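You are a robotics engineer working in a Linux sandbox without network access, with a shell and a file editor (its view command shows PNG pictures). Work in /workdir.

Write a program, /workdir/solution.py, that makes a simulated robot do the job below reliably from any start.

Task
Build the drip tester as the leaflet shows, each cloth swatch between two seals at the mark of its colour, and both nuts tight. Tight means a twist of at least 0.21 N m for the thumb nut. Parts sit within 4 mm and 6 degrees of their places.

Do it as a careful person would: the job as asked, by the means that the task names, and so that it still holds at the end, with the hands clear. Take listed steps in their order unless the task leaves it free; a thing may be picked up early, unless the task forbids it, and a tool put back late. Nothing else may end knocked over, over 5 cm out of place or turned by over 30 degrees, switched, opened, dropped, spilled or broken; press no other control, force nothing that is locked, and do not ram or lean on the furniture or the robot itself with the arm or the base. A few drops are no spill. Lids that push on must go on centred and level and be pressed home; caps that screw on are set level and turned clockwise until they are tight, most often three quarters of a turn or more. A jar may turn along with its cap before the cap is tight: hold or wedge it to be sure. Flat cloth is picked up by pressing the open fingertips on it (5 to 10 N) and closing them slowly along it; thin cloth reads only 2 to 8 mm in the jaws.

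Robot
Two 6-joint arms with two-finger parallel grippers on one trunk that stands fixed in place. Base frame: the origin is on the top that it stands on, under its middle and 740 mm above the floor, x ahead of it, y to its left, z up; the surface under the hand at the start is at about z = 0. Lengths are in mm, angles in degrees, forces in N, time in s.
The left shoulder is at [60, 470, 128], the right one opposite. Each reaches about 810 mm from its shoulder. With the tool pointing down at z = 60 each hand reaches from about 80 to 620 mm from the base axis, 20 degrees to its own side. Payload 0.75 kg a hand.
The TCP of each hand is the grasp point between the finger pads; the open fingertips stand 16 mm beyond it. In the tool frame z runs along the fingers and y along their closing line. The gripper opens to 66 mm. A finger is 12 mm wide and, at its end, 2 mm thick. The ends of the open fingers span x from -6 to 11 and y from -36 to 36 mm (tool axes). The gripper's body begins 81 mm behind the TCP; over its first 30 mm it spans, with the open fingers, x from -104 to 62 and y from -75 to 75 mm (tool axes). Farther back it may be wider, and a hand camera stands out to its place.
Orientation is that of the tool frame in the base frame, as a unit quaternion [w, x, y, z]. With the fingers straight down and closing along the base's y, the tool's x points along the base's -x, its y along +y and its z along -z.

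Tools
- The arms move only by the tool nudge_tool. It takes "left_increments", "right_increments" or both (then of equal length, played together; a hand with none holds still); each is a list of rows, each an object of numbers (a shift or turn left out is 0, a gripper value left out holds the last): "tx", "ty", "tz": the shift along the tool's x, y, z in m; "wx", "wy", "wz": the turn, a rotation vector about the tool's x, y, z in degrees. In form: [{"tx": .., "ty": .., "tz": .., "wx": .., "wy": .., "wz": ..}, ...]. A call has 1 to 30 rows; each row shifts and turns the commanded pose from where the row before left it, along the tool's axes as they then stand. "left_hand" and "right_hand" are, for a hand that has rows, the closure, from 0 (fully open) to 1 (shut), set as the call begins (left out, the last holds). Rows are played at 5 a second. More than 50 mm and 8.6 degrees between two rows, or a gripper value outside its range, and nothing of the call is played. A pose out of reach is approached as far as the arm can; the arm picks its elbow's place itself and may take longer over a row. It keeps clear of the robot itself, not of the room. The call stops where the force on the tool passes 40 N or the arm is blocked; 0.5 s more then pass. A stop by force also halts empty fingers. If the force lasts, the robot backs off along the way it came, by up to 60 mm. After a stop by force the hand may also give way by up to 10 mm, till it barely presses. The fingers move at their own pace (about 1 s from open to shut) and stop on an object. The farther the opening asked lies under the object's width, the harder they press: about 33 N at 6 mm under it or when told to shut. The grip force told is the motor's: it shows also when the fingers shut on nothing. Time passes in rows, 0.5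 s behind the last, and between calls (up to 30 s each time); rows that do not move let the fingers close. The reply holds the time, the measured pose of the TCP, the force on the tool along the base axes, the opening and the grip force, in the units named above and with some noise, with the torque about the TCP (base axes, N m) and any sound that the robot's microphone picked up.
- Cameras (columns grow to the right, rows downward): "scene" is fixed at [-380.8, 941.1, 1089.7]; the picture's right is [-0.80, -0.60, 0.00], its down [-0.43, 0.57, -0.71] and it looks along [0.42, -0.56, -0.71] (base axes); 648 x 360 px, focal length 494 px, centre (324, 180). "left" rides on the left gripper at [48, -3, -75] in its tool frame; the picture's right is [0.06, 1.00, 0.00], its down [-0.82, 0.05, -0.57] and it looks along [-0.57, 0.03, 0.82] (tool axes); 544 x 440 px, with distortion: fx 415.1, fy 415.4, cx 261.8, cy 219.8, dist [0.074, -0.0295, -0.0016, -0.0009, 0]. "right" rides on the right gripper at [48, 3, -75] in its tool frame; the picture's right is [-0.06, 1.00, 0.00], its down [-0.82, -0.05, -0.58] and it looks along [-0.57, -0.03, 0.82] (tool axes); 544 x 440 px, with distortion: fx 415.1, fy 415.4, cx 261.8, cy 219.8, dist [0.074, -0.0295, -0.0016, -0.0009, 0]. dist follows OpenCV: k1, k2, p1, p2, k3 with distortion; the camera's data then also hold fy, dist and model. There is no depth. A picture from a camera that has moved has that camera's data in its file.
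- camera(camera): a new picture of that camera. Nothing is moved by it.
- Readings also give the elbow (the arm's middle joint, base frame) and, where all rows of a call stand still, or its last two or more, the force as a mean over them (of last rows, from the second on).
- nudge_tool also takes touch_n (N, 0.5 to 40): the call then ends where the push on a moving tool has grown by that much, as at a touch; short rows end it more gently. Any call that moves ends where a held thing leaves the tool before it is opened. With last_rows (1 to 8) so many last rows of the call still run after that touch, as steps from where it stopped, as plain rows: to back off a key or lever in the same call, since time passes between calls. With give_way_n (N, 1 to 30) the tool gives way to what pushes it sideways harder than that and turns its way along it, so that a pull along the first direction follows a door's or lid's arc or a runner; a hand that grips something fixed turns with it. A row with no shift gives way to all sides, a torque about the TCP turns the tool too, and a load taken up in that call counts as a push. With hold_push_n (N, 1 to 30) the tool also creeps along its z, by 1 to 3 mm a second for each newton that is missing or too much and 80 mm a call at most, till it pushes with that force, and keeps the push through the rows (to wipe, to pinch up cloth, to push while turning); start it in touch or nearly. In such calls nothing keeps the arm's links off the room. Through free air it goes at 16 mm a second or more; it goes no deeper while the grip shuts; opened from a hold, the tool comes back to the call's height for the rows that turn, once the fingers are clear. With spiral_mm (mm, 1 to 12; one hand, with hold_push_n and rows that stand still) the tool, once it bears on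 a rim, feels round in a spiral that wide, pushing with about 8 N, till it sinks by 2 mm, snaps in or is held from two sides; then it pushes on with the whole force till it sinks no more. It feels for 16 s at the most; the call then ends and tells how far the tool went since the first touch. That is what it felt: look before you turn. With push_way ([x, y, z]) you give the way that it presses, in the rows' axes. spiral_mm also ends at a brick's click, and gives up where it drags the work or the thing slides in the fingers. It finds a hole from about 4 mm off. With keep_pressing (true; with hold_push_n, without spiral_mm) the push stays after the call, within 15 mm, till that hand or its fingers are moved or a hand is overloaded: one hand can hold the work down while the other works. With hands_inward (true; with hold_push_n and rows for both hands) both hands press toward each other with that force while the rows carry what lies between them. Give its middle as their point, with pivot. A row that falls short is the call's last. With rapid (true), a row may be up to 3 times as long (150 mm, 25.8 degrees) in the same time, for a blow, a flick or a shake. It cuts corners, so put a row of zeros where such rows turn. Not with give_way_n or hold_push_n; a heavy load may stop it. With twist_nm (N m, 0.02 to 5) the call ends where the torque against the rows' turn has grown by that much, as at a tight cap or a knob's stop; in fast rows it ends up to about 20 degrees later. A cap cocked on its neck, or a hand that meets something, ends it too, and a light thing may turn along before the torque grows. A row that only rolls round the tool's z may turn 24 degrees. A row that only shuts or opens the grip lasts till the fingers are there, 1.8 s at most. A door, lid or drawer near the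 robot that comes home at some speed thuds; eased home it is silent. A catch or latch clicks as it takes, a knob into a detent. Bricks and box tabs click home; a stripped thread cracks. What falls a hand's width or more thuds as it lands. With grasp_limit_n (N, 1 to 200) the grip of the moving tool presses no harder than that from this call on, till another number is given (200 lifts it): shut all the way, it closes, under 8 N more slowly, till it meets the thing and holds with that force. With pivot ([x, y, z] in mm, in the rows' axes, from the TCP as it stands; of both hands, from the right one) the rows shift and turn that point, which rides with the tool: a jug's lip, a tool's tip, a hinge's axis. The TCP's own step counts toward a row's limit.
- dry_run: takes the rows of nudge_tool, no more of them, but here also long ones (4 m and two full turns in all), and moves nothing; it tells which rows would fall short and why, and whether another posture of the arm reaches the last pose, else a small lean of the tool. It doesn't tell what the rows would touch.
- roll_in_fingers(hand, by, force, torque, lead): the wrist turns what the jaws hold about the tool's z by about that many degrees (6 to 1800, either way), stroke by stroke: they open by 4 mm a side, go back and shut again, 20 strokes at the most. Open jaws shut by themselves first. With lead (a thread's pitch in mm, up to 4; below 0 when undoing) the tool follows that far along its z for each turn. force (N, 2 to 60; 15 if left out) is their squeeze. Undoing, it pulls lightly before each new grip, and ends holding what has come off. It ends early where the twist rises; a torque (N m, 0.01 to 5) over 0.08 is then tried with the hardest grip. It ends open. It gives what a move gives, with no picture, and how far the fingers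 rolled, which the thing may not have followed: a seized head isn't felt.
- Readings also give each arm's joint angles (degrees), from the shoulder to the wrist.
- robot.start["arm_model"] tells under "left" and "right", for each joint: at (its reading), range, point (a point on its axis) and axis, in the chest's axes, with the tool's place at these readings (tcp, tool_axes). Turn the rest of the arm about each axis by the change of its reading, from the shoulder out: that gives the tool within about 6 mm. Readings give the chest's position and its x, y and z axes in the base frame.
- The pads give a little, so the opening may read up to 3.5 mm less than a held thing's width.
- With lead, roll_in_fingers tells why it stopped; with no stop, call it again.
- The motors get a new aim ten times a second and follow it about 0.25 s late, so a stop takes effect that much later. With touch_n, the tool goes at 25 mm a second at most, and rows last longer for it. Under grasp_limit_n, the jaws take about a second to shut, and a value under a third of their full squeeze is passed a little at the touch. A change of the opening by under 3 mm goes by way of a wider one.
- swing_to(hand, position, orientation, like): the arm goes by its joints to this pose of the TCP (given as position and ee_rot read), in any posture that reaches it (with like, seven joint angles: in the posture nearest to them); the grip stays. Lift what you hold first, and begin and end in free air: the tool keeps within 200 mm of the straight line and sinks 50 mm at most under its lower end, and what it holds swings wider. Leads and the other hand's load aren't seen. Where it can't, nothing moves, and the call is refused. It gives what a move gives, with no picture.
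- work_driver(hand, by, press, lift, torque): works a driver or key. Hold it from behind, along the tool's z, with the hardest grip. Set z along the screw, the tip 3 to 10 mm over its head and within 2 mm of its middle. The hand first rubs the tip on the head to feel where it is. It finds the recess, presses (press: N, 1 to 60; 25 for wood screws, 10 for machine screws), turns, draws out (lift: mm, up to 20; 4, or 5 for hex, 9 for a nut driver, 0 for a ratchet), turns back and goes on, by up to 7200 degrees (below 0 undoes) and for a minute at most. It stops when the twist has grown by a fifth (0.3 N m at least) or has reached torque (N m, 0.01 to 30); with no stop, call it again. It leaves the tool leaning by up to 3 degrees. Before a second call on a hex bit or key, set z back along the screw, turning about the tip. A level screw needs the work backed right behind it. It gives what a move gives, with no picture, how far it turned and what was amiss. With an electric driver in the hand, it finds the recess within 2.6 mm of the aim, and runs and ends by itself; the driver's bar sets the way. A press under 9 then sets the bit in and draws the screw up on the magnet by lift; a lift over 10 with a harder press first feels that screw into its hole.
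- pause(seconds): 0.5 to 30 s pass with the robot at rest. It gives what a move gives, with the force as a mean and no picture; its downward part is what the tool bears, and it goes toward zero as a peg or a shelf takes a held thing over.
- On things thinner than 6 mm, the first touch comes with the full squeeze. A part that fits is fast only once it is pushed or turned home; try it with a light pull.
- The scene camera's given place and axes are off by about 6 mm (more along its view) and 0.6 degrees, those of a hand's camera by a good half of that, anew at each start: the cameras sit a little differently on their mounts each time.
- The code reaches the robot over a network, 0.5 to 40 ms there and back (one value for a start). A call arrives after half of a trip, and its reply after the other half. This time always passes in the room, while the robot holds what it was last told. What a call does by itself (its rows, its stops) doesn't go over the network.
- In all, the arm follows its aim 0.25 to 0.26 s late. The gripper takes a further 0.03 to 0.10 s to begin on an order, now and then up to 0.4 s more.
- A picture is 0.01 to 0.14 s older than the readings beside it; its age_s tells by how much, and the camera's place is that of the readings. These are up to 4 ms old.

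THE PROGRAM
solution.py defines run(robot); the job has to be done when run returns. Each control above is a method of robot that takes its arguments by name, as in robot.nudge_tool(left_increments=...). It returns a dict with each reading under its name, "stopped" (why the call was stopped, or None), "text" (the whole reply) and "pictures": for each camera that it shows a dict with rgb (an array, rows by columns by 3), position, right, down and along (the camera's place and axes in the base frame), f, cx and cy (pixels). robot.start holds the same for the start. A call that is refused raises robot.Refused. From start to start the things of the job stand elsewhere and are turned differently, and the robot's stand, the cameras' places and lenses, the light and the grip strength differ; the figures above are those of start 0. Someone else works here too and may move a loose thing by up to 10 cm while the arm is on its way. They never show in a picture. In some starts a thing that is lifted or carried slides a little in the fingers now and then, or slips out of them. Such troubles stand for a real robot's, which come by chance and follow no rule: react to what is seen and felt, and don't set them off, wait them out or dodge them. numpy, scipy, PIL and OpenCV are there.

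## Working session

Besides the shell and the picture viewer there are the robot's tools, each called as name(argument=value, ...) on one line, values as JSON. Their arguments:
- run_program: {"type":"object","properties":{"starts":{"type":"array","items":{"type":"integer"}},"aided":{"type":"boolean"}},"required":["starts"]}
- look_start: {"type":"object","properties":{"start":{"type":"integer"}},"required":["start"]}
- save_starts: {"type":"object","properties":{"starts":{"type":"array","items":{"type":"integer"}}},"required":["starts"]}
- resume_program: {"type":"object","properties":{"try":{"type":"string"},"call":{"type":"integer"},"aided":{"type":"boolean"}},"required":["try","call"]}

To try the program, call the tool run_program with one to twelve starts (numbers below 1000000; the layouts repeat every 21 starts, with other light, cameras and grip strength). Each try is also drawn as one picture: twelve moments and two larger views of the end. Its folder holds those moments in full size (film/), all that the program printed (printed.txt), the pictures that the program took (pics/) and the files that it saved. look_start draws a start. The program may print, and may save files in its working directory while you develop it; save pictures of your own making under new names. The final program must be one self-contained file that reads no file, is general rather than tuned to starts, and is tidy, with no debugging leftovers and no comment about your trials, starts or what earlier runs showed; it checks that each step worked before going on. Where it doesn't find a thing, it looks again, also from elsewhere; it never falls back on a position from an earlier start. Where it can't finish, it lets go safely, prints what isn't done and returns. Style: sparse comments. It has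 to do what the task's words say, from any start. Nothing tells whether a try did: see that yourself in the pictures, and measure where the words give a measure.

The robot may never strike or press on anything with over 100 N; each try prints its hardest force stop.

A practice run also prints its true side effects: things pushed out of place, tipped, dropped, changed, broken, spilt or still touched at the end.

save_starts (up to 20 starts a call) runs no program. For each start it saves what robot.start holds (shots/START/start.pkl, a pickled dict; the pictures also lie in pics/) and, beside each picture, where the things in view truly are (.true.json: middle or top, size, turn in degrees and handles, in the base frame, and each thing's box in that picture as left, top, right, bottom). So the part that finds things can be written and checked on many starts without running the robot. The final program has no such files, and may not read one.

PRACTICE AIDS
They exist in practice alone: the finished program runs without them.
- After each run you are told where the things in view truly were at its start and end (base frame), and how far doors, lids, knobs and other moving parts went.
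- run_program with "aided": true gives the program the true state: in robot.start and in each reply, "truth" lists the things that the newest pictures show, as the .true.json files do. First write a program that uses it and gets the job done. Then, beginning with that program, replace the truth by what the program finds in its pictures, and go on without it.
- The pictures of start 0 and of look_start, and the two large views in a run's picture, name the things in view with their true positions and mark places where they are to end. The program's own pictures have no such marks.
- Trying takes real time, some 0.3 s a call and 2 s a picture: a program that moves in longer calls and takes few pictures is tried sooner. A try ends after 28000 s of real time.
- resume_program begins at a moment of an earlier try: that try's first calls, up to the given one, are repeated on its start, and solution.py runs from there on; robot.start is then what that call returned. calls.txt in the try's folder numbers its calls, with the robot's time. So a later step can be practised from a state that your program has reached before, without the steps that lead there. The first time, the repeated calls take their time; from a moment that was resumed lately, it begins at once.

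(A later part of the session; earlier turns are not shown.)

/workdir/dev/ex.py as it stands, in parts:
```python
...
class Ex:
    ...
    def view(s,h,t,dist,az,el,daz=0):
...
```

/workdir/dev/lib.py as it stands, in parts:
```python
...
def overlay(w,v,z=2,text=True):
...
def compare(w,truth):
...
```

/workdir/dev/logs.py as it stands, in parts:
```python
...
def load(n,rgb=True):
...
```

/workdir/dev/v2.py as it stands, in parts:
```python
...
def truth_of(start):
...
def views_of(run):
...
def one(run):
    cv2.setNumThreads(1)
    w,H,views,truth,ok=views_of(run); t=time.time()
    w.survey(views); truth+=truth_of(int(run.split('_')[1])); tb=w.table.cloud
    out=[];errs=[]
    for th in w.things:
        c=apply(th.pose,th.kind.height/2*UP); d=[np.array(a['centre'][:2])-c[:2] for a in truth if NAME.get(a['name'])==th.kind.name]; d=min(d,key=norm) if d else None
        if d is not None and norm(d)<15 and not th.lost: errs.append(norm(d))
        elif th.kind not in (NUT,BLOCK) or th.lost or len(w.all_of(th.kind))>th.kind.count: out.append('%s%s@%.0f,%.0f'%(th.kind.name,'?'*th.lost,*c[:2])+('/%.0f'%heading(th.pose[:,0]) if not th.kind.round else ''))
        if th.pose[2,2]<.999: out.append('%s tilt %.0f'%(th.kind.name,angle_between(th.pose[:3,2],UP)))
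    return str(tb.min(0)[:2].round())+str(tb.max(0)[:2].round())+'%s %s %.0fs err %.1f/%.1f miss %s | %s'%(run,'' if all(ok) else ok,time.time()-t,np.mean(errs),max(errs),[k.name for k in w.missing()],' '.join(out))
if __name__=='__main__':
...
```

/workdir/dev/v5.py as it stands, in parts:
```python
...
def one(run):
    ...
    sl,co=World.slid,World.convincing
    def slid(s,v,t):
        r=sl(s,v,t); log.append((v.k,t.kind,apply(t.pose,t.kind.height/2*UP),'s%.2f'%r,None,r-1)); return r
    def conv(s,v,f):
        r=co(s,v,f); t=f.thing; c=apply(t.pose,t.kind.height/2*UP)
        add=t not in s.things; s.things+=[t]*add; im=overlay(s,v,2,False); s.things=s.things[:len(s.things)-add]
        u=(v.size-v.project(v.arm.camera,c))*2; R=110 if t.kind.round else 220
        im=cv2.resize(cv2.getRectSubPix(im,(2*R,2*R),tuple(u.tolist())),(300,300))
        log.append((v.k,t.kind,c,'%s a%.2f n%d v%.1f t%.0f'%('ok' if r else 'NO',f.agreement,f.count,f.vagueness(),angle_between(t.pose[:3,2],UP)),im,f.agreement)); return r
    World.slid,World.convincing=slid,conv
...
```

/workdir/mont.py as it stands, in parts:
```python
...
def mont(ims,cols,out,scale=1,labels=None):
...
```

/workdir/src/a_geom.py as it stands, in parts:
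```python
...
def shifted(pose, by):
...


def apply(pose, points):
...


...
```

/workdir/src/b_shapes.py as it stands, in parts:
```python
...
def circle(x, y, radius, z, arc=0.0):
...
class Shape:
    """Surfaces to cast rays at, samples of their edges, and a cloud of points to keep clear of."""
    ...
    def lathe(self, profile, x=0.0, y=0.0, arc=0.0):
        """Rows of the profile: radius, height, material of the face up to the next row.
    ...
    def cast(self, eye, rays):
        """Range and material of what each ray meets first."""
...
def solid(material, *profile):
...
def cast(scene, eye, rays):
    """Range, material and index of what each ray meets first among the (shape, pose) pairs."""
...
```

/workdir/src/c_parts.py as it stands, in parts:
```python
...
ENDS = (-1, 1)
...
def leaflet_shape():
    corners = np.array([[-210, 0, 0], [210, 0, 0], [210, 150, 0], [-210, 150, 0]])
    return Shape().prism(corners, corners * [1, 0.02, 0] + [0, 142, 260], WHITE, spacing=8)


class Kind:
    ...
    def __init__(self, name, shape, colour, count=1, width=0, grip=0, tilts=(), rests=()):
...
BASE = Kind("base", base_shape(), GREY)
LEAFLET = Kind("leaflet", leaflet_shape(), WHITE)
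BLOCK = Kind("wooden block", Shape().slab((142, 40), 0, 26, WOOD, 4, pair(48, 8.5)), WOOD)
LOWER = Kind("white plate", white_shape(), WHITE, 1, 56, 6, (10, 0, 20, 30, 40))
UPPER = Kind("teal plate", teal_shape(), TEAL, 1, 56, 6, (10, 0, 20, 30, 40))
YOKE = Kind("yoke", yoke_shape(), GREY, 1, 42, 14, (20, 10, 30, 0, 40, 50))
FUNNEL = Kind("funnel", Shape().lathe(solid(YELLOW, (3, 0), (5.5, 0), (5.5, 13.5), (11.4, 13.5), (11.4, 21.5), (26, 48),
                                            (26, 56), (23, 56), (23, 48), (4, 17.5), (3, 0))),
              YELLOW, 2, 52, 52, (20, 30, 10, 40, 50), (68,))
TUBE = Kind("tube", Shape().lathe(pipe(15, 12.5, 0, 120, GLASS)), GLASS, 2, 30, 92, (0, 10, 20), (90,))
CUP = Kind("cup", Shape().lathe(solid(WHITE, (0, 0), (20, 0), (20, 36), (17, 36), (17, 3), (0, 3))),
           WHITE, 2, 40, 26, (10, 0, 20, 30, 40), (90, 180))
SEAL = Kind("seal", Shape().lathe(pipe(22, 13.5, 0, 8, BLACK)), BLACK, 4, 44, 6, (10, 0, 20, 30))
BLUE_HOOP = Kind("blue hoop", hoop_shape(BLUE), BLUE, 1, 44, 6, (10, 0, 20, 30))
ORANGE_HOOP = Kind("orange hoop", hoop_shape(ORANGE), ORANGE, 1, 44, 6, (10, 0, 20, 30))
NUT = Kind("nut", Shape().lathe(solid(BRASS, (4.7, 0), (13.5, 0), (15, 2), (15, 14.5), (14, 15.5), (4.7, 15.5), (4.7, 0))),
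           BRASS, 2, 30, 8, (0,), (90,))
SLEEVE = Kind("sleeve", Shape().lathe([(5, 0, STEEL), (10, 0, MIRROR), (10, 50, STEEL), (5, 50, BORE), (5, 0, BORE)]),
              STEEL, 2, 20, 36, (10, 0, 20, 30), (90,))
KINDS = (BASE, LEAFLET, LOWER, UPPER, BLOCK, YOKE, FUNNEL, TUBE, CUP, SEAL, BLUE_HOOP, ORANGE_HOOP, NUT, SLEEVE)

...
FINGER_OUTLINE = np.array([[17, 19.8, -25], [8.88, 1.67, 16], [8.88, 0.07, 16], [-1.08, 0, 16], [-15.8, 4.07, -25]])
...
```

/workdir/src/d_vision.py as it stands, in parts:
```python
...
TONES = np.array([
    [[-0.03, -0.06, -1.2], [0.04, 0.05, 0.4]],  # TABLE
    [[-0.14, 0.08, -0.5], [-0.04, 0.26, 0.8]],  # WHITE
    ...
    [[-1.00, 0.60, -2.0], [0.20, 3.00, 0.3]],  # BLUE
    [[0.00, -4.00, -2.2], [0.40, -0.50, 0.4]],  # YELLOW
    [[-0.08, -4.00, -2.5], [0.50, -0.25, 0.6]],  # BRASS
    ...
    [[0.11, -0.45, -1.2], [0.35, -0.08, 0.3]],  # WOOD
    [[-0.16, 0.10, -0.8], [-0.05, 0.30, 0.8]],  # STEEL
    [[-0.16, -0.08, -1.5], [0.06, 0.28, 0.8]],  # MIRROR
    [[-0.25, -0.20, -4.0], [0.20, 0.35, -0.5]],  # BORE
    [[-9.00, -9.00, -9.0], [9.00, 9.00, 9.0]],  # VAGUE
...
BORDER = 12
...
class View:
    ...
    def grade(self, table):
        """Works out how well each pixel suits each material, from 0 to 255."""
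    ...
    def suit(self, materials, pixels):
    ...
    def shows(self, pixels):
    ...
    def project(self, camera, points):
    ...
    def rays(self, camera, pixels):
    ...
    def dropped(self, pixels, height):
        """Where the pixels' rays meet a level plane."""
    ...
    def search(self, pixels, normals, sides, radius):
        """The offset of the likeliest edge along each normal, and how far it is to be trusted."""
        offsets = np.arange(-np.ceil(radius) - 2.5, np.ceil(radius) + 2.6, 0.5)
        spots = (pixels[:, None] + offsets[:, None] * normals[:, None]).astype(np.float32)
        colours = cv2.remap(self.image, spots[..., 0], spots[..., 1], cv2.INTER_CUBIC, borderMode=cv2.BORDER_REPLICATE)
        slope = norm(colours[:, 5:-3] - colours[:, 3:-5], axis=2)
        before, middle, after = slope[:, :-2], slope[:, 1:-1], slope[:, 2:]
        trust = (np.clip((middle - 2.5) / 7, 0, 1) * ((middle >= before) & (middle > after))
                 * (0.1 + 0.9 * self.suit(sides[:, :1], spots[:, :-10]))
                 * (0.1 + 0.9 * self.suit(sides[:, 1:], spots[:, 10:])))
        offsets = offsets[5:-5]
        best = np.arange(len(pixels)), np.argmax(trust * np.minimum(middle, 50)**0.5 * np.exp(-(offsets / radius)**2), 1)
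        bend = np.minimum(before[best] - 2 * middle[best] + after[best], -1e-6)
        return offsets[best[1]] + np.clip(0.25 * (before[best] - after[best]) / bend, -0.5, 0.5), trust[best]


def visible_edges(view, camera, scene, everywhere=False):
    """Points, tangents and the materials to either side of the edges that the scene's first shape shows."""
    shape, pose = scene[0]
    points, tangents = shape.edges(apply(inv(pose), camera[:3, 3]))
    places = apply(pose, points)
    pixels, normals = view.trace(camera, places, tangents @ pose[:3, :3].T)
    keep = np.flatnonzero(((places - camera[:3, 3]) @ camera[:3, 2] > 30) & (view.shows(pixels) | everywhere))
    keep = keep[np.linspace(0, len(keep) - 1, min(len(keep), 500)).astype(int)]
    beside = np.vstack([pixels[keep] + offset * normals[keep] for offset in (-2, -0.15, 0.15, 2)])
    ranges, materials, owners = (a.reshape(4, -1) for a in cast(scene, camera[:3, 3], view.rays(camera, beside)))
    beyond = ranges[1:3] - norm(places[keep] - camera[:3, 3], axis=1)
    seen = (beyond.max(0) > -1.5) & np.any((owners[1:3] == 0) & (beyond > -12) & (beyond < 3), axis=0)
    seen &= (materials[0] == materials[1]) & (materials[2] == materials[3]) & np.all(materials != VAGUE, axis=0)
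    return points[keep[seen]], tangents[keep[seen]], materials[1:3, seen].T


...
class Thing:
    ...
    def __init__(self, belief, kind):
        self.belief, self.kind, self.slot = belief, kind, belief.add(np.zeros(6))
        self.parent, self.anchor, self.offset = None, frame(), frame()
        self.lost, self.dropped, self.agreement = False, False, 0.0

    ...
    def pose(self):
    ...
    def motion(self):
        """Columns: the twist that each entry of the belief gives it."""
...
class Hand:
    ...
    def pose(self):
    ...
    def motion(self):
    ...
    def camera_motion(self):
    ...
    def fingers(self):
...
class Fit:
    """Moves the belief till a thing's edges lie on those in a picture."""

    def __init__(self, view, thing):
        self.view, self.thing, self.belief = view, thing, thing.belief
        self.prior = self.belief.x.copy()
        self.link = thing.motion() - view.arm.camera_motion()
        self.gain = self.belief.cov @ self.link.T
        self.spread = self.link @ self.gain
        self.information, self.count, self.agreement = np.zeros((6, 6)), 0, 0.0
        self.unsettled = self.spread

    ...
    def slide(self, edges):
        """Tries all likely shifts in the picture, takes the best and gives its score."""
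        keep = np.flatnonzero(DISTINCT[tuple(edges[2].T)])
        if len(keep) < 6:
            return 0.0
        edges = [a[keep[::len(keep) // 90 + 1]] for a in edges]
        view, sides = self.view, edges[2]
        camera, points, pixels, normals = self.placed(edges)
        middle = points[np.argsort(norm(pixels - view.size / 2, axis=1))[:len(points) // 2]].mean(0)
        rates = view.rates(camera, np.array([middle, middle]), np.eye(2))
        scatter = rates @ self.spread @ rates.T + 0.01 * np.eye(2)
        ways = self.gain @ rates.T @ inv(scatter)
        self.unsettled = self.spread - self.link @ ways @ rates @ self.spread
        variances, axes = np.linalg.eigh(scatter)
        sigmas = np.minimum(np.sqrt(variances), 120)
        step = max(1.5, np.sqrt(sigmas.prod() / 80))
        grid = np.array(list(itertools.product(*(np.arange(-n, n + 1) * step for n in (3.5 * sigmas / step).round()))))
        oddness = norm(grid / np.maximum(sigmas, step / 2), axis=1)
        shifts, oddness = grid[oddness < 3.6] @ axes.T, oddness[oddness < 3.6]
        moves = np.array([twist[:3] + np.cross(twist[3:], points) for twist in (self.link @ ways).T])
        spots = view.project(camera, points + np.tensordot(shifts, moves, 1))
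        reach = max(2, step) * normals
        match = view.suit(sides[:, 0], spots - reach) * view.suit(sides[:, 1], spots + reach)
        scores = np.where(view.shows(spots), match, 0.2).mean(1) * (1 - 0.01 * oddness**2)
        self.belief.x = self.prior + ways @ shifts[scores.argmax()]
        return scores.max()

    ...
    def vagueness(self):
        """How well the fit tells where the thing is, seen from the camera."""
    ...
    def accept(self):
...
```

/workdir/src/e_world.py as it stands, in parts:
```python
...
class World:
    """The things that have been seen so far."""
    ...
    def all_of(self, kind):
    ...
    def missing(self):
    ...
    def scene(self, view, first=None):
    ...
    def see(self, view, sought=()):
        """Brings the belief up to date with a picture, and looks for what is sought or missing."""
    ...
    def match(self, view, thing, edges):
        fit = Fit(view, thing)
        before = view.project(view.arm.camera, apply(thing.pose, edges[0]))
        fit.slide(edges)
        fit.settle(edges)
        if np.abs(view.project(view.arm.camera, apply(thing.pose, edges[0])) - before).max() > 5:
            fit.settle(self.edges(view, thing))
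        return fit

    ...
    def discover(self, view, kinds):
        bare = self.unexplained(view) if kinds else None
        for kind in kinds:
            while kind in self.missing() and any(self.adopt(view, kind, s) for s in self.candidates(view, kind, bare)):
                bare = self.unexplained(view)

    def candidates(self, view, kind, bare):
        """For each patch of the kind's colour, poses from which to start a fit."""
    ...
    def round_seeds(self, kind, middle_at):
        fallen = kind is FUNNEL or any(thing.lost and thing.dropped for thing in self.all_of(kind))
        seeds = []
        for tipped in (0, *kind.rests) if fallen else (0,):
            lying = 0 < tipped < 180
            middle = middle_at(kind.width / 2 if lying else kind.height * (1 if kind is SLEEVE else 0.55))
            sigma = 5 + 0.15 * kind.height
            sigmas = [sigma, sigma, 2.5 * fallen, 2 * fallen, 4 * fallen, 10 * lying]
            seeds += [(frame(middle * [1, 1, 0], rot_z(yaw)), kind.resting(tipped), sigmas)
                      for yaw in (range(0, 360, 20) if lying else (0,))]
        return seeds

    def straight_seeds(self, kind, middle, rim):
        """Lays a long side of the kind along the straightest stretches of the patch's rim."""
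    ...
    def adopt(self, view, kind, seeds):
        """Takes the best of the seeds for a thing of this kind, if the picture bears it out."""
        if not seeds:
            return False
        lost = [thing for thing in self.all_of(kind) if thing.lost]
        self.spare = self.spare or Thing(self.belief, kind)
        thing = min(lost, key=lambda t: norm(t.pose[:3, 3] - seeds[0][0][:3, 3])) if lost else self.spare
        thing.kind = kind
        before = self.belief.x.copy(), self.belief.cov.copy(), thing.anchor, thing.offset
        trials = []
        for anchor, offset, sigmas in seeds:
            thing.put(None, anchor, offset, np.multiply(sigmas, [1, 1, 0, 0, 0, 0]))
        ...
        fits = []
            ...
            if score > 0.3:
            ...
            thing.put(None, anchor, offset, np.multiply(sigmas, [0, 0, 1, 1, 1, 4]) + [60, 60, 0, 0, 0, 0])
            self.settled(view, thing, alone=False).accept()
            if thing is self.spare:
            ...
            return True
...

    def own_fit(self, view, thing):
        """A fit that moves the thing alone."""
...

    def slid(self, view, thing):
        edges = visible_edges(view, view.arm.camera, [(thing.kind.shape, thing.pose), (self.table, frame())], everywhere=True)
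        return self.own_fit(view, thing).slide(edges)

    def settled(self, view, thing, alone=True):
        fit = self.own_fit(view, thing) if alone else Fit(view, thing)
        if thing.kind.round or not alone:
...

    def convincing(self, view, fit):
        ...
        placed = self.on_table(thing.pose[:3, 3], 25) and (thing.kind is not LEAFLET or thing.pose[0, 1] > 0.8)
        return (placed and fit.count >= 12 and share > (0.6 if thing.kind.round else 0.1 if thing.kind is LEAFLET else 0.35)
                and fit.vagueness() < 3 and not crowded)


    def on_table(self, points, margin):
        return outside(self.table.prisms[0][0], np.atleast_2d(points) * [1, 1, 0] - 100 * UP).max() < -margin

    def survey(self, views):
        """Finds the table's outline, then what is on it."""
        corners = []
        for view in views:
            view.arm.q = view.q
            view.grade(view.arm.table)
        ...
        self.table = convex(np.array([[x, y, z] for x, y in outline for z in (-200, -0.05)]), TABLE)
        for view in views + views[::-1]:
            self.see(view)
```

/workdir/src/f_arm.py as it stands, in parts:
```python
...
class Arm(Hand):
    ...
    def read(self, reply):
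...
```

```bash
cd /workdir/dev; python - <<'E'
p='../src/d_vision.py'; s=open(p).read()
a=s.index("        offsets = np.arange(-np.ceil(radius) - 2.5"); b=s.index("def visible_edges")
s=s[:a]+'''        offsets = np.arange(-np.ceil(radius) - 4.5, np.ceil(radius) + 4.6, 0.5)
        spots = (pixels[:, None] + offsets[:, None] * normals[:, None]).astype(np.float32)
        colours = cv2.remap(self.image, spots[..., 0], spots[..., 1], cv2.INTER_CUBIC, borderMode=cv2.BORDER_REPLICATE)
        slope = norm(colours[:, 9:-7] - colours[:, 7:-9], axis=2)
        before, middle, after = slope[:, :-2], slope[:, 1:-1], slope[:, 2:]
        first, second = (0.1 + 0.9 * self.suit(sides[:, [k]], spots) for k in (0, 1))
        beside = first[:, 4:-14] * second[:, 14:-4]
        trust = (np.clip((middle - 2.5) / 7, 0, 1) * ((middle >= before) & (middle > after))
                 * np.maximum(first[:, 4:-14], first[:, :-18]) * np.maximum(second[:, 14:-4], second[:, 18:]))
        offsets = offsets[9:-9]
        merit = trust * np.sqrt((beside + 0.2) * np.minimum(middle, 50)) * np.exp(-(offsets / radius)**2)
        best = np.arange(len(pixels)), merit.argmax(1)
        bend = np.minimum(before[best] - 2 * middle[best] + after[best], -1e-6)
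        return offsets[best[1]] + np.clip(0.25 * (before[best] - after[best]) / bend, -0.5, 0.5), trust[best]


'''+s[b:]
s=s.replace("reach = max(2, step) * normals","reach = max(3, step) * normals")
s=s.replace("[[-0.03, -0.06, -1.2], [0.04, 0.05, 0.4]],  # TABLE","[[-0.03, -0.08, -1.2], [0.04, 0.04, 0.4]],  # TABLE")
s=s.replace("[[-0.16, 0.10, -0.8], [-0.05, 0.30, 0.8]],  # STEEL","[[-0.16, 0.08, -0.8], [-0.04, 0.30, 0.8]],  # STEEL")
s=s.replace("[[0.00, -4.00, -2.2], [0.40, -0.50, 0.4]],  # YELLOW","[[0.00, -4.00, -2.2], [0.40, -0.45, 0.4]],  # YELLOW")
open(p,'w').write(s)
p='../src/c_parts.py'; s=open(p).read()
s=s.replace("Shape().lathe(solid(WHITE, (0, 0), (20, 0), (20, 36), (17, 36), (17, 3), (0, 3)))","Shape().lathe([(0, 0, WHITE), (20, 0, MIRROR)] + solid(WHITE, (20, 36), (17, 36), (17, 3), (0, 3)))")
s=s.replace("[210, 150, 0], [-210, 150, 0]","[210, 170, 0], [-210, 170, 0]")
s=s.replace("KINDS = (BASE, LEAFLET, LOWER, UPPER, BLOCK, YOKE, FUNNEL, TUBE, CUP, SEAL, BLUE_HOOP, ORANGE_HOOP, NUT, SLEEVE)","KINDS = (BASE, LOWER, UPPER, LEAFLET, BLOCK, YOKE, FUNNEL, TUBE, CUP, SEAL, BLUE_HOOP, ORANGE_HOOP, NUT, SLEEVE)")
open(p,'w').write(s)
p='../src/e_world.py'; s=open(p).read()
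s=s.replace('''        return (placed and fit.count >= 12 and share > (0.6 if thing.kind.round else 0.1 if thing.kind is LEAFLET else 0.35)
                and fit.vagueness() < 3 and not crowded)
''','''        return (placed and fit.count >= 12 and share > (0.6 if thing.kind.round else 0.1 if thing.kind is LEAFLET else 0.35)
                and fit.vagueness() < 3.5 and not crowded and self.filling(view, thing) > 0.5)

    def filling(self, view, thing):
        """How well the pixels that the thing covers have its colours."""
        camera = view.arm.camera
        corners = np.clip(view.project(camera, apply(thing.pose, thing.kind.shape.cloud)), BORDER, view.size - BORDER)
        pixels = np.stack(np.meshgrid(*np.linspace(corners.min(0), corners.max(0), 24).T), -1).reshape(-1, 2)
        _, materials, owners = cast(self.scene(view, thing), camera[:3, 3], view.rays(camera, pixels))
        own = (owners == 0) & (materials != MIRROR)
        return view.suit(materials[own], pixels[own]).sum() / max(own.sum(), 1)
''')
s=s.replace("        fit = Fit(view, thing)\n        before = view.project","        fit = Fit(view, thing, alone=thing.kind is LEAFLET)\n        before = view.project")
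s=s.replace("self.settled(view, thing, alone=False).accept()","self.settled(view, thing, alone=kind is LEAFLET).accept()")
a=s.index("    def own_fit"); b=s.index("    def slid(")
s=s[:a]+s[b:]
s=s.replace("self.own_fit(view, thing).slide(edges)","Fit(view, thing, alone=True).slide(edges)").replace("self.own_fit(view, thing) if alone else Fit(view, thing)","Fit(view, thing, alone)")
s=s.replace('''                      for yaw in (range(0, 360, 20) if lying else (0,))]
        return seeds''','''                      for yaw in (range(0, 360, 20) if lying else (0,))]
        if fallen:
            seeds.append((shifted(seeds[0][0], SEAL.height * UP), *seeds[0][1:]))
        return seeds''')
open(p,'w').write(s)
p='../src/d_vision.py'; s=open(p).read()
s=s.replace('''    def __init__(self, view, thing):
        self.view, self.thing, self.belief = view, thing, thing.belief
        self.prior = self.belief.x.copy()
        self.link = thing.motion() - view.arm.camera_motion()''','''    def __init__(self, view, thing, alone=False):
        self.view, self.thing, self.belief = view, thing, thing.belief
        self.prior = self.belief.x.copy()
        self.link = thing.motion() - view.arm.camera_motion() * (not alone)''')
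open(p,'w').write(s)
E
sed -i "s/'%s a%.2f n%d v%.1f t%.0f'%('ok' if r else 'NO',f.agreement,/'%s f%.2f a%.2f n%d v%.1f t%.0f'%('ok' if r else 'NO',s.filling(v,t),f.agreement,/" v5.py
export OMP_NUM_THREADS=1 OPENBLAS_NUM_THREADS=1;  python v2.py 8_{0,1,2,3,4,5,6,7,8,9,10,11} | cut -c27-; python v5.py 8_{0,1,2,3,4,5,6,7,8,9,10,11}
```

```text
0  9s err 6.4/11.0 miss [] | leaflet@532,37/-88 funnel@516,372 funnel tilt 75 tube@472,-199
1  11s err 6.0/9.6 miss ['tube'] | funnel@322,369 funnel tilt 3 leaflet@486,148/-94
2 [np.True_, np.False_] 9s err 3.6/4.9 miss [] | leaflet@506,-116/-95 funnel tilt 3 funnel@117,219 tube@409,-363
3  8s err 3.3/4.3 miss [] | leaflet@536,9/-91 funnel@224,513 funnel tilt 3
4  8s err 10.2/14.0 miss [] | leaflet@538,-80/-92 yoke@546,-502/30
5  9s err 2.6/5.2 miss [] | leaflet@537,57/-89 funnel@470,229 tube@316,-222
6  7s err 5.6/8.9 miss [] | funnel tilt 76 leaflet@503,-41/-88 funnel@544,321
7  9s err 5.4/8.3 miss [] | leaflet@487,105/-88 funnel tilt 68 funnel@253,663 tube@162,-277
8  10s err 0.9/2.1 miss [] | leaflet@498,91/-85 funnel@500,557
9  8s err 2.6/5.8 miss [] | leaflet@532,-59/-91 funnel@634,227 tube@395,-407
10  8s err 3.3/5.8 miss [] | leaflet@486,168/-94 sleeve@710,430 funnel@208,400
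11  9s err 3.6/6.9 miss [] | leaflet@522,0/-93 sleeve@-20,38 funnel tilt 3 tube@295,-534
8_1 tube [  45. -262.   60.] vis [37]: [(6, 'NO f0.89 a1.00 n36 v0.3 t0'), (37, 'ok f0.75 a0.62 n61 v0.8 t0')]
8_4 yoke [ 544. -485.    9.] vis [29, 33, 35]: [(29, 'ok f0.91 a0.87 n104 v0.2 t0')]
8_10 sleeve [344. 530.  25.] vis [16]: []
8_11 sleeve [258. 467.  25.] vis [16, 18]: []
```

View /workdir/tmp/m.png

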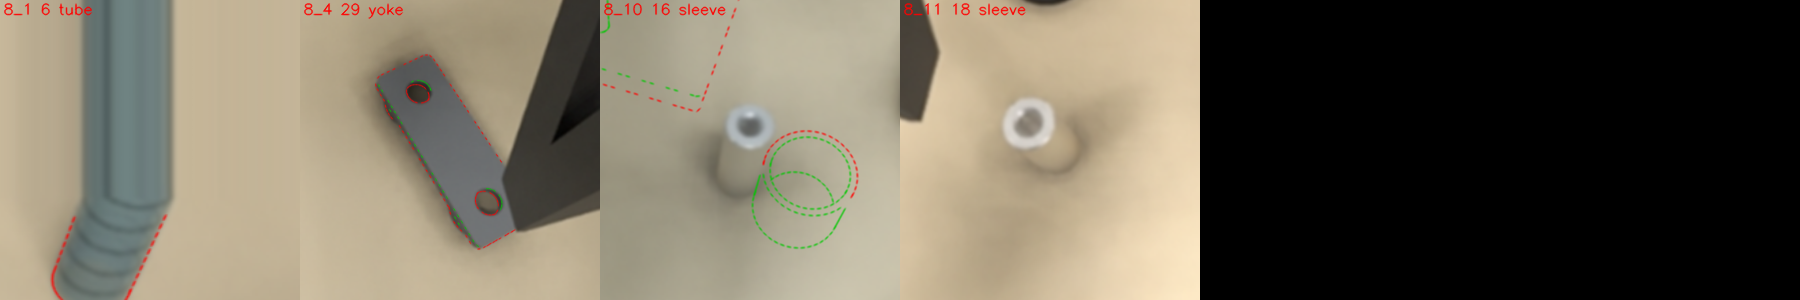

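```bash
cd /workdir/dev; cat > v7.py <<'E'
from v2 import *
run=sys.argv[1]; w,H,views,truth,ok=views_of(run); truth+=truth_of(int(run.split('_')[1])); see=World.see; ims={}
for h in SIDE: print(w.belief.x[H[h].mount])
def s2(s,v,*a):
    n=len(s.things); see(s,v,*a); x=s.belief.x
    print(v.k,x[v.arm.joints][:6],' '.join(('+' if i>=n else '')+'%s:%.1f%s'%(t.kind.name[:4],t.agreement,'?'*t.lost) for i,t in enumerate(w.things) if t.agreement is not None))
    if str(v.k) in sys.argv[2:] and v.k not in ims: ims[v.k]=overlay(w,v)
World.see=s2; w.survey(views); print(compare(w,truth))
if ims: mont(list(ims.values()),2,'/workdir/tmp/m.png',.8,list(ims))
E
python v7.py 8_4
```

```text
[ 0.8   0.08  1.92 -0.04  0.18 -0.1 ]
[-0.3   3.42  2.18 -0.01 -0.07  0.37]
6 [ 0.02 -0.04 -0.11 -0.13 -0.7   0.04] +funn:0.8 +oran:1.0
8 [-0.    0.1  -0.14 -1.98 -1.35 -1.64] funn:0.7 +base:1.0 +whit:1.0 +teal:1.0
10 [ 0.18  0.17 -0.25 -2.09 -1.22 -1.78] whit:1.0 +leaf:0.9 +funn:1.0 +slee:1.0
12 [ 0.24  0.2  -0.29 -2.1  -1.17 -1.72] funn:1.0 slee:1.0 +cup:1.0
14 [ 0.24  0.2  -0.29 -2.1  -1.17 -1.72] 
16 [ 0.26  0.15 -0.33 -2.07 -1.1  -1.73] +seal:1.0
18 [ 0.48  0.72 -0.39 -2.27 -1.17 -1.78] whit:1.0 funn:0.9 cup:1.0 seal:1.0 +wood:0.8 +seal:1.0 +seal:1.0 +slee:1.0
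20 [ 0.2   0.69 -0.36 -2.21 -1.2  -1.68] funn:0.7 oran:1.0 base:0.9 whit:1.0 seal:1.0 seal:1.0 seal:1.0 slee:1.0 +cup:1.0
23 [-0.71 -0.54  0.8  -1.78 -0.17  0.91] funn:0.7 oran:1.0 base:0.9 whit:1.0 seal:1.0 +seal:0.7
25 [-0.88 -0.3   0.52 -1.5  -0.44  1.99] funn:0.8 oran:1.0 base:1.0 whit:0.9 teal:0.9 leaf:1.0 seal:1.0 seal:0.7
27 [-1.02 -0.16  0.31 -1.54 -0.48  2.06] base:0.9 teal:1.0 leaf:1.0
29 [-1.17 -0.06  0.15 -1.49 -0.43  2.08] teal:0.9 leaf:0.7 +yoke:0.9
31 [-1.19  0.    0.09 -1.51 -0.4   2.06] yoke:0.9
33 [-1.22 -0.03 -0.09 -1.48 -0.11  2.06] yoke:0.8 +blue:1.0 +nut:0.8
35 [-1.27  0.24 -0.13 -1.44 -0.1   2.07] base:1.0 teal:0.8 leaf:1.0 yoke:0.6 blue:1.0 nut:0.8 +tube:1.0 +nut:0.7
37 [-1.34  0.25 -0.11 -1.4  -0.32  2.01] oran:1.0 base:0.8 teal:0.8 nut:1.0 +tube:0.9
37 [-1.33  0.2  -0.1  -1.42 -0.34  2.02] oran:1.0 base:0.9 teal:1.0 nut:0.9 tube:0.9
35 [-1.33  0.17 -0.13 -1.43 -0.33  2.04] base:0.8 teal:0.9 leaf:1.0 yoke:0.5 blue:1.0 nut:0.6 tube:1.0 nut:0.8 tube:0.9
33 [-1.36  0.18 -0.15 -1.38 -0.32  2.05] yoke:0.6 blue:1.0 nut:0.8
31 [-1.38  0.2  -0.16 -1.37 -0.33  2.04] yoke:0.9
29 [-1.39  0.21 -0.18 -1.37 -0.35  2.03] teal:0.9 leaf:0.7 yoke:0.7 blue:1.0
27 [-1.4   0.2  -0.18 -1.36 -0.34  2.03] base:0.9 teal:1.0 leaf:0.9
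25 [-1.36  0.19 -0.18 -1.37 -0.35  2.05] funn:0.8 oran:1.0 base:1.0 whit:0.9 teal:0.9 leaf:1.0 seal:1.0 seal:0.7
23 [-1.38  0.19 -0.19 -1.35 -0.35  2.06] funn:0.8 oran:1.0 base:0.9 whit:1.0 seal:1.0 seal:0.8
20 [-0.11  0.74 -0.3  -2.23 -1.11 -1.76] funn:0.7 oran:1.0 base:0.9 whit:1.0 seal:1.0 seal:1.0 seal:0.5 slee:1.0 cup:1.0 seal:0.6
18 [-0.07  0.7  -0.32 -2.26 -1.1  -1.78] whit:1.0 funn:0.9 cup:1.0 seal:1.0 wood:0.8 seal:1.0 seal:1.0 slee:1.0
16 [-0.07  0.75 -0.34 -2.27 -1.12 -1.77] seal:1.0
14 [-0.07  0.75 -0.34 -2.27 -1.12 -1.77] 
12 [-0.06  0.75 -0.34 -2.28 -1.13 -1.76] funn:1.0 slee:1.0 cup:1.0 wood:0.3
10 [-0.09  0.69 -0.32 -2.26 -1.18 -1.81] whit:0.9 leaf:0.9 funn:1.0 slee:1.0 cup:1.0 wood:0.6 seal:1.0 seal:1.0
8 [-0.03  0.71 -0.32 -2.26 -1.17 -1.81] funn:0.6 base:1.0 whit:1.0 teal:1.0 leaf:1.0 wood:1.0 tube:1.0
6 [-0.02  0.71 -0.31 -2.26 -1.15 -1.76] funn:0.9 oran:1.0 base:0.9 teal:1.0 seal:0.8
funnel err -10.4 -2.6 tilt 1; orange hoop err -10.9 -1.7; base err -11.8 -1.7; white plate err -10.4 -4.9; teal plate err -13.1 -4.1; leaflet at 538 -80; funnel err -8.9 -6.1; sleeve err -8.5 -7.5; cup err -7.4 -6.4; seal err -5.8 -3.7; wooden block at 426 320; seal err -7.1 -4.6; seal err -8.0 -4.3; sleeve err -6.7 -2.2; cup err -8.0 -3.4; seal err -6.0 -3.8; yoke err -2.2 16.7; blue hoop err -1.4 12.8; nut at 288 -532; tube err -13.9 -1.3; nut at 300 -416; tube err -6.5 6.2
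```

```bash
cd /workdir/dev; python - <<'E'
p='../src/d_vision.py'; s=open(p).read()
s=s.replace("self.lost, self.dropped, self.agreement = False, False, 0.0","self.lost, self.dropped, self.agreement, self.support = False, False, 0.0, 0.0")
s=s.replace("[[-0.25, -0.20, -4.0], [0.20, 0.35, -0.5]],  # BORE","[[-0.25, -0.20, -4.0], [0.20, 0.35, -0.35]],  # BORE")
open(p,'w').write(s)
p='../src/e_world.py'; s=open(p).read()
s=s.replace("            while kind in self.missing() and any(self.adopt(view, kind, s) for s in self.candidates(view, kind, bare)):","            while ((kind.round or kind in self.missing())\n                   and any(self.adopt(view, kind, seeds) for seeds in self.candidates(view, kind, bare))):")
s=s.replace('''        for view in views + views[::-1]:
            self.see(view)
''','''        for view in views + views[::-1]:
            self.see(view, KINDS)
            for thing in self.things:
                thing.support += 0 if thing.agreement is None else thing.agreement - 0.65
        self.things = [t for kind in KINDS for t in sorted(self.all_of(kind), key=lambda t: -t.support)[:kind.count]]
''')
open(p,'w').write(s)
p='v2.py'; s=open(p).read()
s=s.replace("    w.survey(views); truth","    see=World.see; seen=set()\n    def s2(s,*a): see(s,*a); seen.update(s.things)\n    World.see=s2; w.survey(views); World.see=see; truth")
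s=s.replace("    return str(tb.min(0)[:2].round())+str(tb.max(0)[:2].round())+","    out+=['[pruned %s@%.0f,%.0f %.2f]'%(t.kind.name,*t.pose[:2,3],t.support) for t in seen if t not in w.things]+['(weak %s %.2f)'%(t.kind.name,t.support) for t in w.things if t.support<.3]\n    return ")
s=s.replace("elif th.kind not in (NUT,BLOCK)","elif th.kind not in (NUT,BLOCK,LEAFLET,FUNNEL,TUBE)").replace("if th.pose[2,2]<.999","if th.pose[2,2]<.99")
open(p,'w').write(s)
E
export OMP_NUM_THREADS=1 OPENBLAS_NUM_THREADS=1;  python v2.py 8_{0,1,2,3,4,5,6,7,8,9,10,11}
```

```text
8_0  11s err 6.1/11.0 miss [] | funnel tilt 75
8_1  12s err 6.1/9.8 miss ['tube'] | [pruned sleeve@-16,34 0.05]
8_2 [np.True_, np.False_] 11s err 3.1/4.4 miss [] | (weak wooden block 0.18)
8_3  9s err 3.3/4.5 miss [] | [pruned sleeve@38,7 -0.01] (weak yoke 0.26)
8_4  9s err 10.3/14.1 miss [] | yoke@546,-501/30 (weak wooden block 0.18)
8_5  11s err 2.6/5.2 miss [] | (weak wooden block 0.30)
8_6  9s err 5.6/9.0 miss [] | funnel tilt 77 [pruned sleeve@29,20 -0.17] (weak wooden block -2.28)
8_7  9s err 6.2/9.1 miss [] | funnel tilt 68
8_8  12s err 1.0/2.2 miss [] | [pruned sleeve@712,369 0.05] [pruned sleeve@40,8 -0.77] [pruned sleeve@712,399 0.05] (weak yoke 0.07)
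8_9  9s err 2.5/5.7 miss [] | 
8_10  9s err 3.4/5.8 miss [] | (weak wooden block -0.35)
8_11  10s err 3.8/7.1 miss [] | (weak wooden block -0.35)
```

```bash
cd /workdir/dev; cat > v8.py <<'E'
# python v8.py RUN:KIND ... : crops of a kind in all survey views
from v2 import *
ims=[];lab=[]
for a in sys.argv[1:]:
    run,kn=a.split(':'); kind=globals()[kn]; w,H,views,truth,ok=views_of(run); see=World.see; got=[]
    def s2(s,v,*a):
        see(s,v,*a)
        for t in s.all_of(kind):
            if t.agreement is not None:
                u=(v.size-v.project(v.arm.camera,apply(t.pose,t.kind.height/2*UP)))*2; R=100 if kind.round else 190
                got.append((t.agreement,cv2.resize(cv2.getRectSubPix(overlay(s,v,2,False),(2*R,2*R),tuple(u.tolist())),(450,450)),'%s %d %.2f'%(run,v.k,t.agreement)))
    World.see=s2; w.survey(views); World.see=see
    for g in sorted(got,key=lambda g:g[0])[:8:2]: ims.append(g[1]); lab.append(g[2])
mont(ims,4,'/workdir/tmp/m.png',1,lab)
E
python v8.py 8_6:BLOCK 8_8:YOKE
```

```text
(no output)
```

View /workdir/tmp/m.png

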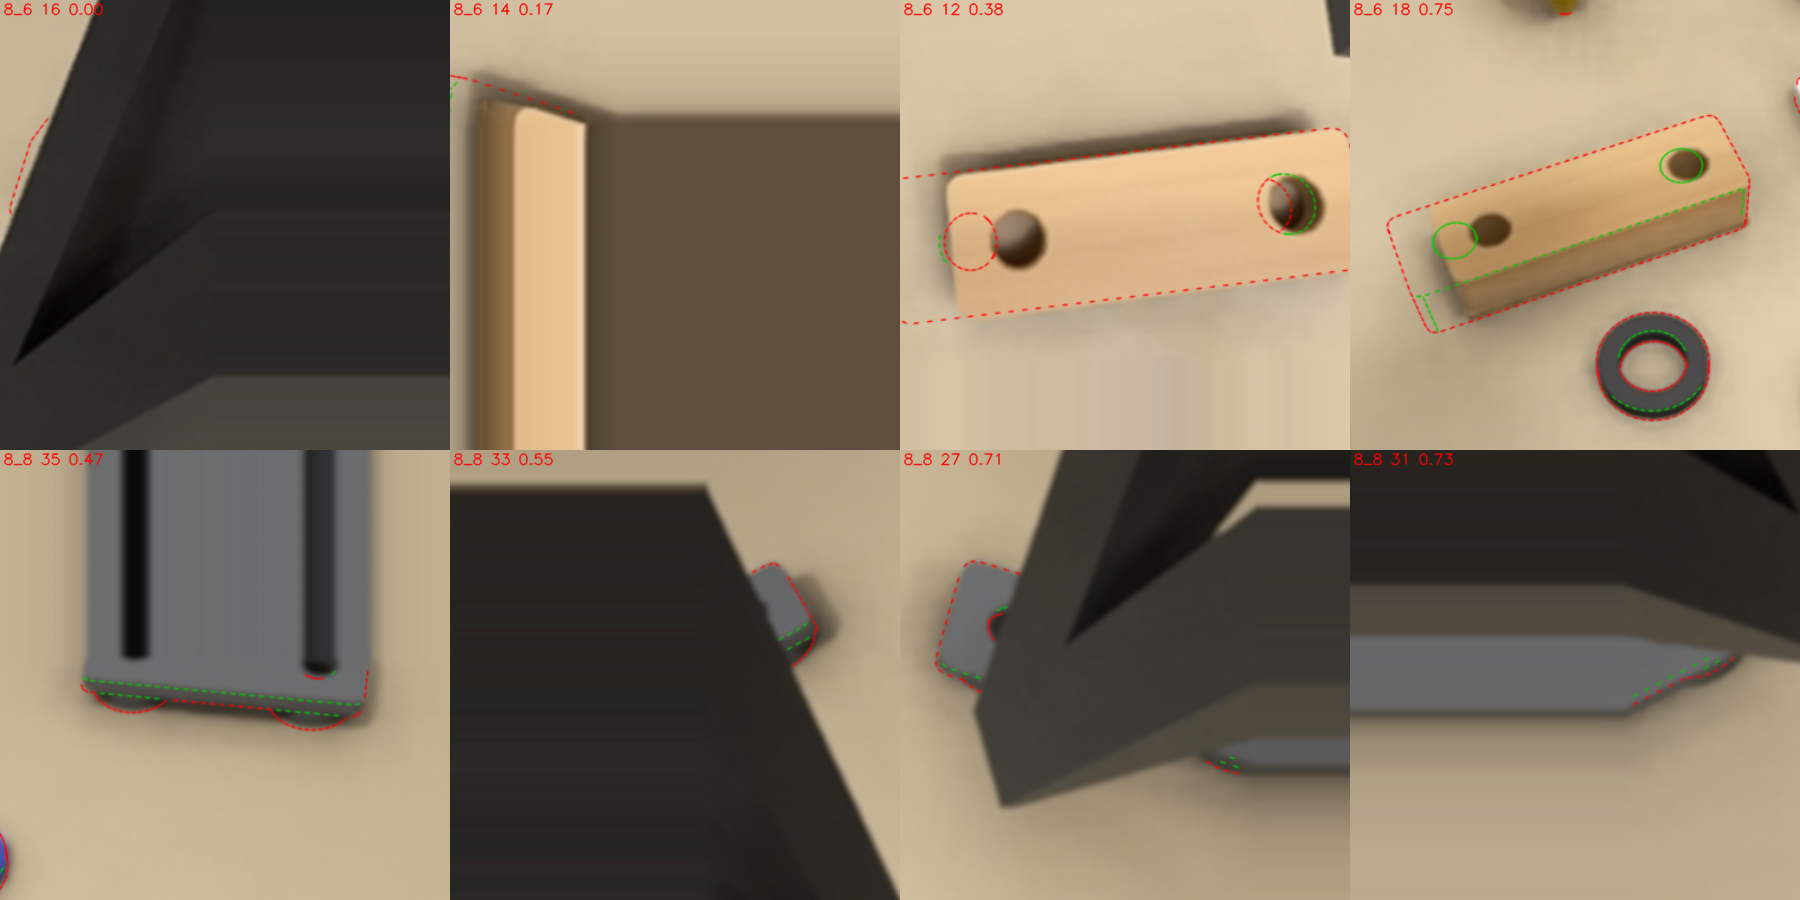

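```bash
cd /workdir/dev; cat > v9.py <<'E'
from v2 import *
from collections import Counter
C=Counter()
for s in range(40):
    for f in glob.glob(f'/workdir/shots/{s}/pics/*.true.json'):
        for a in json.load(open(f))['things']:
            if a['tilt']==0: C[(a['name'],tuple(a['size']))]+=1
print(sorted(C.items()))
def one(run):
    w,H,views,truth,ok=views_of(run); w.survey(views); b=w.all_of(BLOCK)[0]; out=[]
    for v in views:
        v.arm.q=v.q; v.grade(v.arm.table)
        uv=v.project(v.arm.camera,apply(b.pose,BLOCK.shape.cloud))
        if v.shows(uv).all() and (cast(v.arm.fingers(),v.arm.camera[:3,3],v.rays(v.arm.camera,uv))[2]<0).all():
            m=cv2.morphologyEx((v.suits[WOOD]>128).astype(np.uint8),cv2.MORPH_OPEN,np.ones((3,3)))
            P=apply(inv(b.pose),v.dropped(np.argwhere(m)[:,::-1],26)); P=P[(abs(P[:,0])<100)&(abs(P[:,1])<10)]
            if len(P): out.append(np.percentile(P[:,0],[.3,99.7]).round())
    return run,b.pose[:2,3].round(),out
with mp.Pool(2) as p:
    for r in p.map(one,['8_%d'%i for i in range(12)]): print(*r)
E
export OMP_NUM_THREADS=1 OPENBLAS_NUM_THREADS=1; python v9.py
```

```text
[(('blue swatch hoop', (44.0, 44.0, 8.0)), 120), (('drip cup', (40.0, 40.0, 36.0)), 222), (('drip tester base', (260.0, 116.0, 127.0)), 120), (('funnel', (52.0, 52.0, 56.0)), 111), (('orange swatch hoop', (44.0, 44.0, 8.0)), 111), (('rubber seal', (44.0, 44.0, 8.0)), 459), (('spacer sleeve', (20.0, 20.0, 50.0)), 225), (('teal upper plate', (248.0, 56.0, 28.0)), 120), (('tube yoke', (122.0, 42.0, 17.0)), 114), (('water tube', (30.0, 30.0, 120.0)), 177), (('white lower plate', (248.0, 56.0, 34.0)), 120)]
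8_0 [411. 470.] []
8_1 [415. 471.] [array([-52.,  70.])]
8_2 [420. 368.] [array([-49.,  72.]), array([-51.,  73.])]
8_3 [416. 365.] [array([-51.,  72.]), array([-53.,  71.])]
8_4 [426. 320.] [array([-55.,  71.])]
8_5 [418. 366.] [array([-53.,  70.]), array([-53.,  72.])]
8_6 [416. 362.] [array([-71.,  51.]), array([-71.,  52.])]
8_7 [372. 500.] []
8_8 [420. 466.] []
8_9 [418. 265.] [array([-54.,  70.]), array([-59.,  72.])]
8_10 [417. 418.] []
8_11 [424. 365.] [array([-73.,  51.])]
```

```bash
cd /workdir/dev; sed -i 's/slab((142, 40), 0, 26, WOOD, 4, pair(48, 8.5))/slab((122, 40), 0, 26, WOOD, 4, pair(STATION, 7.9))/' ../src/c_parts.py; cat > v10.py <<'E'
from v2 import *
acc=Fit.accept; ims=[]; lab=[]
def a2(f):
    acc(f)
    if f.thing.kind is None:
        v=f.view; print('%.2f'%f.agreement,f.belief.x[v.arm.mount],np.sqrt(np.diag(f.belief.cov)[v.arm.mount])[:3])
        if f.agreement<.85:
            im=cv2.resize((255*(np.clip(v.image,0,255)[:,:,::-1]/255.)**.6).astype(np.uint8),None,fx=2,fy=2)
            for s in ENDS:
                for u in v.project(v.arm.camera,apply(v.arm.pose,(FINGER_OUTLINE+[0,v.width/2,0])*[1,s,1])): cv2.circle(im,tuple((u*2+.5).round().astype(int).tolist()),2,(0,0,255),-1)
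            ims.append(cv2.rotate(im,cv2.ROTATE_180)); lab.append(run)
Fit.accept=a2
for i in range(12): run='8_%d'%i; views_of(run)
if ims: mont(ims[:4],2,'/workdir/tmp/m.png',.7,lab)
E
python v10.py
```

```text
0.84 [-0.14  0.    1.34 -0.09  0.07  0.1 ] [0.4  0.35 0.19]
0.79 [ 1.42  0.19 -7.36 -0.02 -0.08  0.11] [0.42 0.34 0.24]
0.82 [ 3.04 -0.17 -2.55  0.06  0.13 -0.2 ] [0.4  0.34 0.22]
0.77 [ 0.07  0.5   1.81  0.01 -0.11  0.07] [0.4  0.36 0.21]
0.86 [ 2.38 -0.86 -3.27  0.04  0.08 -0.04] [0.4  0.33 0.21]
0.53 [ 2.22 -0.57  4.6   0.    0.02 -0.22] [0.51 0.49 0.98]
0.77 [ 0.81 -1.03  3.32  0.06  0.05 -0.3 ] [0.4  0.35 0.2 ]
0.79 [-6.08  0.45 -6.78  0.06 -0.1  -0.2 ] [0.39 0.35 0.22]
0.80 [ 0.8   0.08  1.92 -0.04  0.18 -0.1 ] [0.41 0.36 0.22]
0.73 [-0.3   3.42  2.18 -0.01 -0.07  0.37] [0.39 0.35 0.22]
0.84 [ 0.45  0.62 -0.02 -0.11  0.09 -0.14] [0.4  0.35 0.21]
0.80 [-4.94  2.45 -2.95 -0.02 -0.17  0.32] [0.4  0.34 0.21]
0.84 [-0.65 -1.68  1.16  0.04  0.11  0.36] [0.4  0.35 0.2 ]
0.85 [ 0.32 -1.09  0.81  0.01  0.01  0.07] [0.39 0.34 0.19]
0.90 [-0.46  0.18 -5.89 -0.06  0.    0.3 ] [0.39 0.33 0.21]
0.77 [-0.95  1.06 -1.95  0.03 -0.03  0.21] [0.41 0.35 0.21]
0.78 [ 0.26  2.14  1.3  -0.08  0.15 -0.08] [0.41 0.36 0.21]
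0.79 [-1.94  1.95  8.56  0.05 -0.06  0.4 ] [0.4  0.36 0.18]
0.85 [-1.43 -1.11  1.21  0.02  0.07  0.09] [0.4  0.35 0.2 ]
0.84 [1.88 0.4  1.16 0.01 0.1  0.1 ] [0.4  0.34 0.21]
0.87 [ 1.02 -0.46 -0.8   0.02  0.04  0.07] [0.39 0.34 0.2 ]
0.86 [-0.5  -1.76 -3.92  0.01 -0.08  0.07] [0.4  0.34 0.21]
0.84 [ 0.73  0.35 -6.04 -0.05  0.05 -0.01] [0.4  0.35 0.23]
0.68 [-0.7   0.28 -5.27  0.04 -0.04  0.19] [0.41 0.36 0.22]
```

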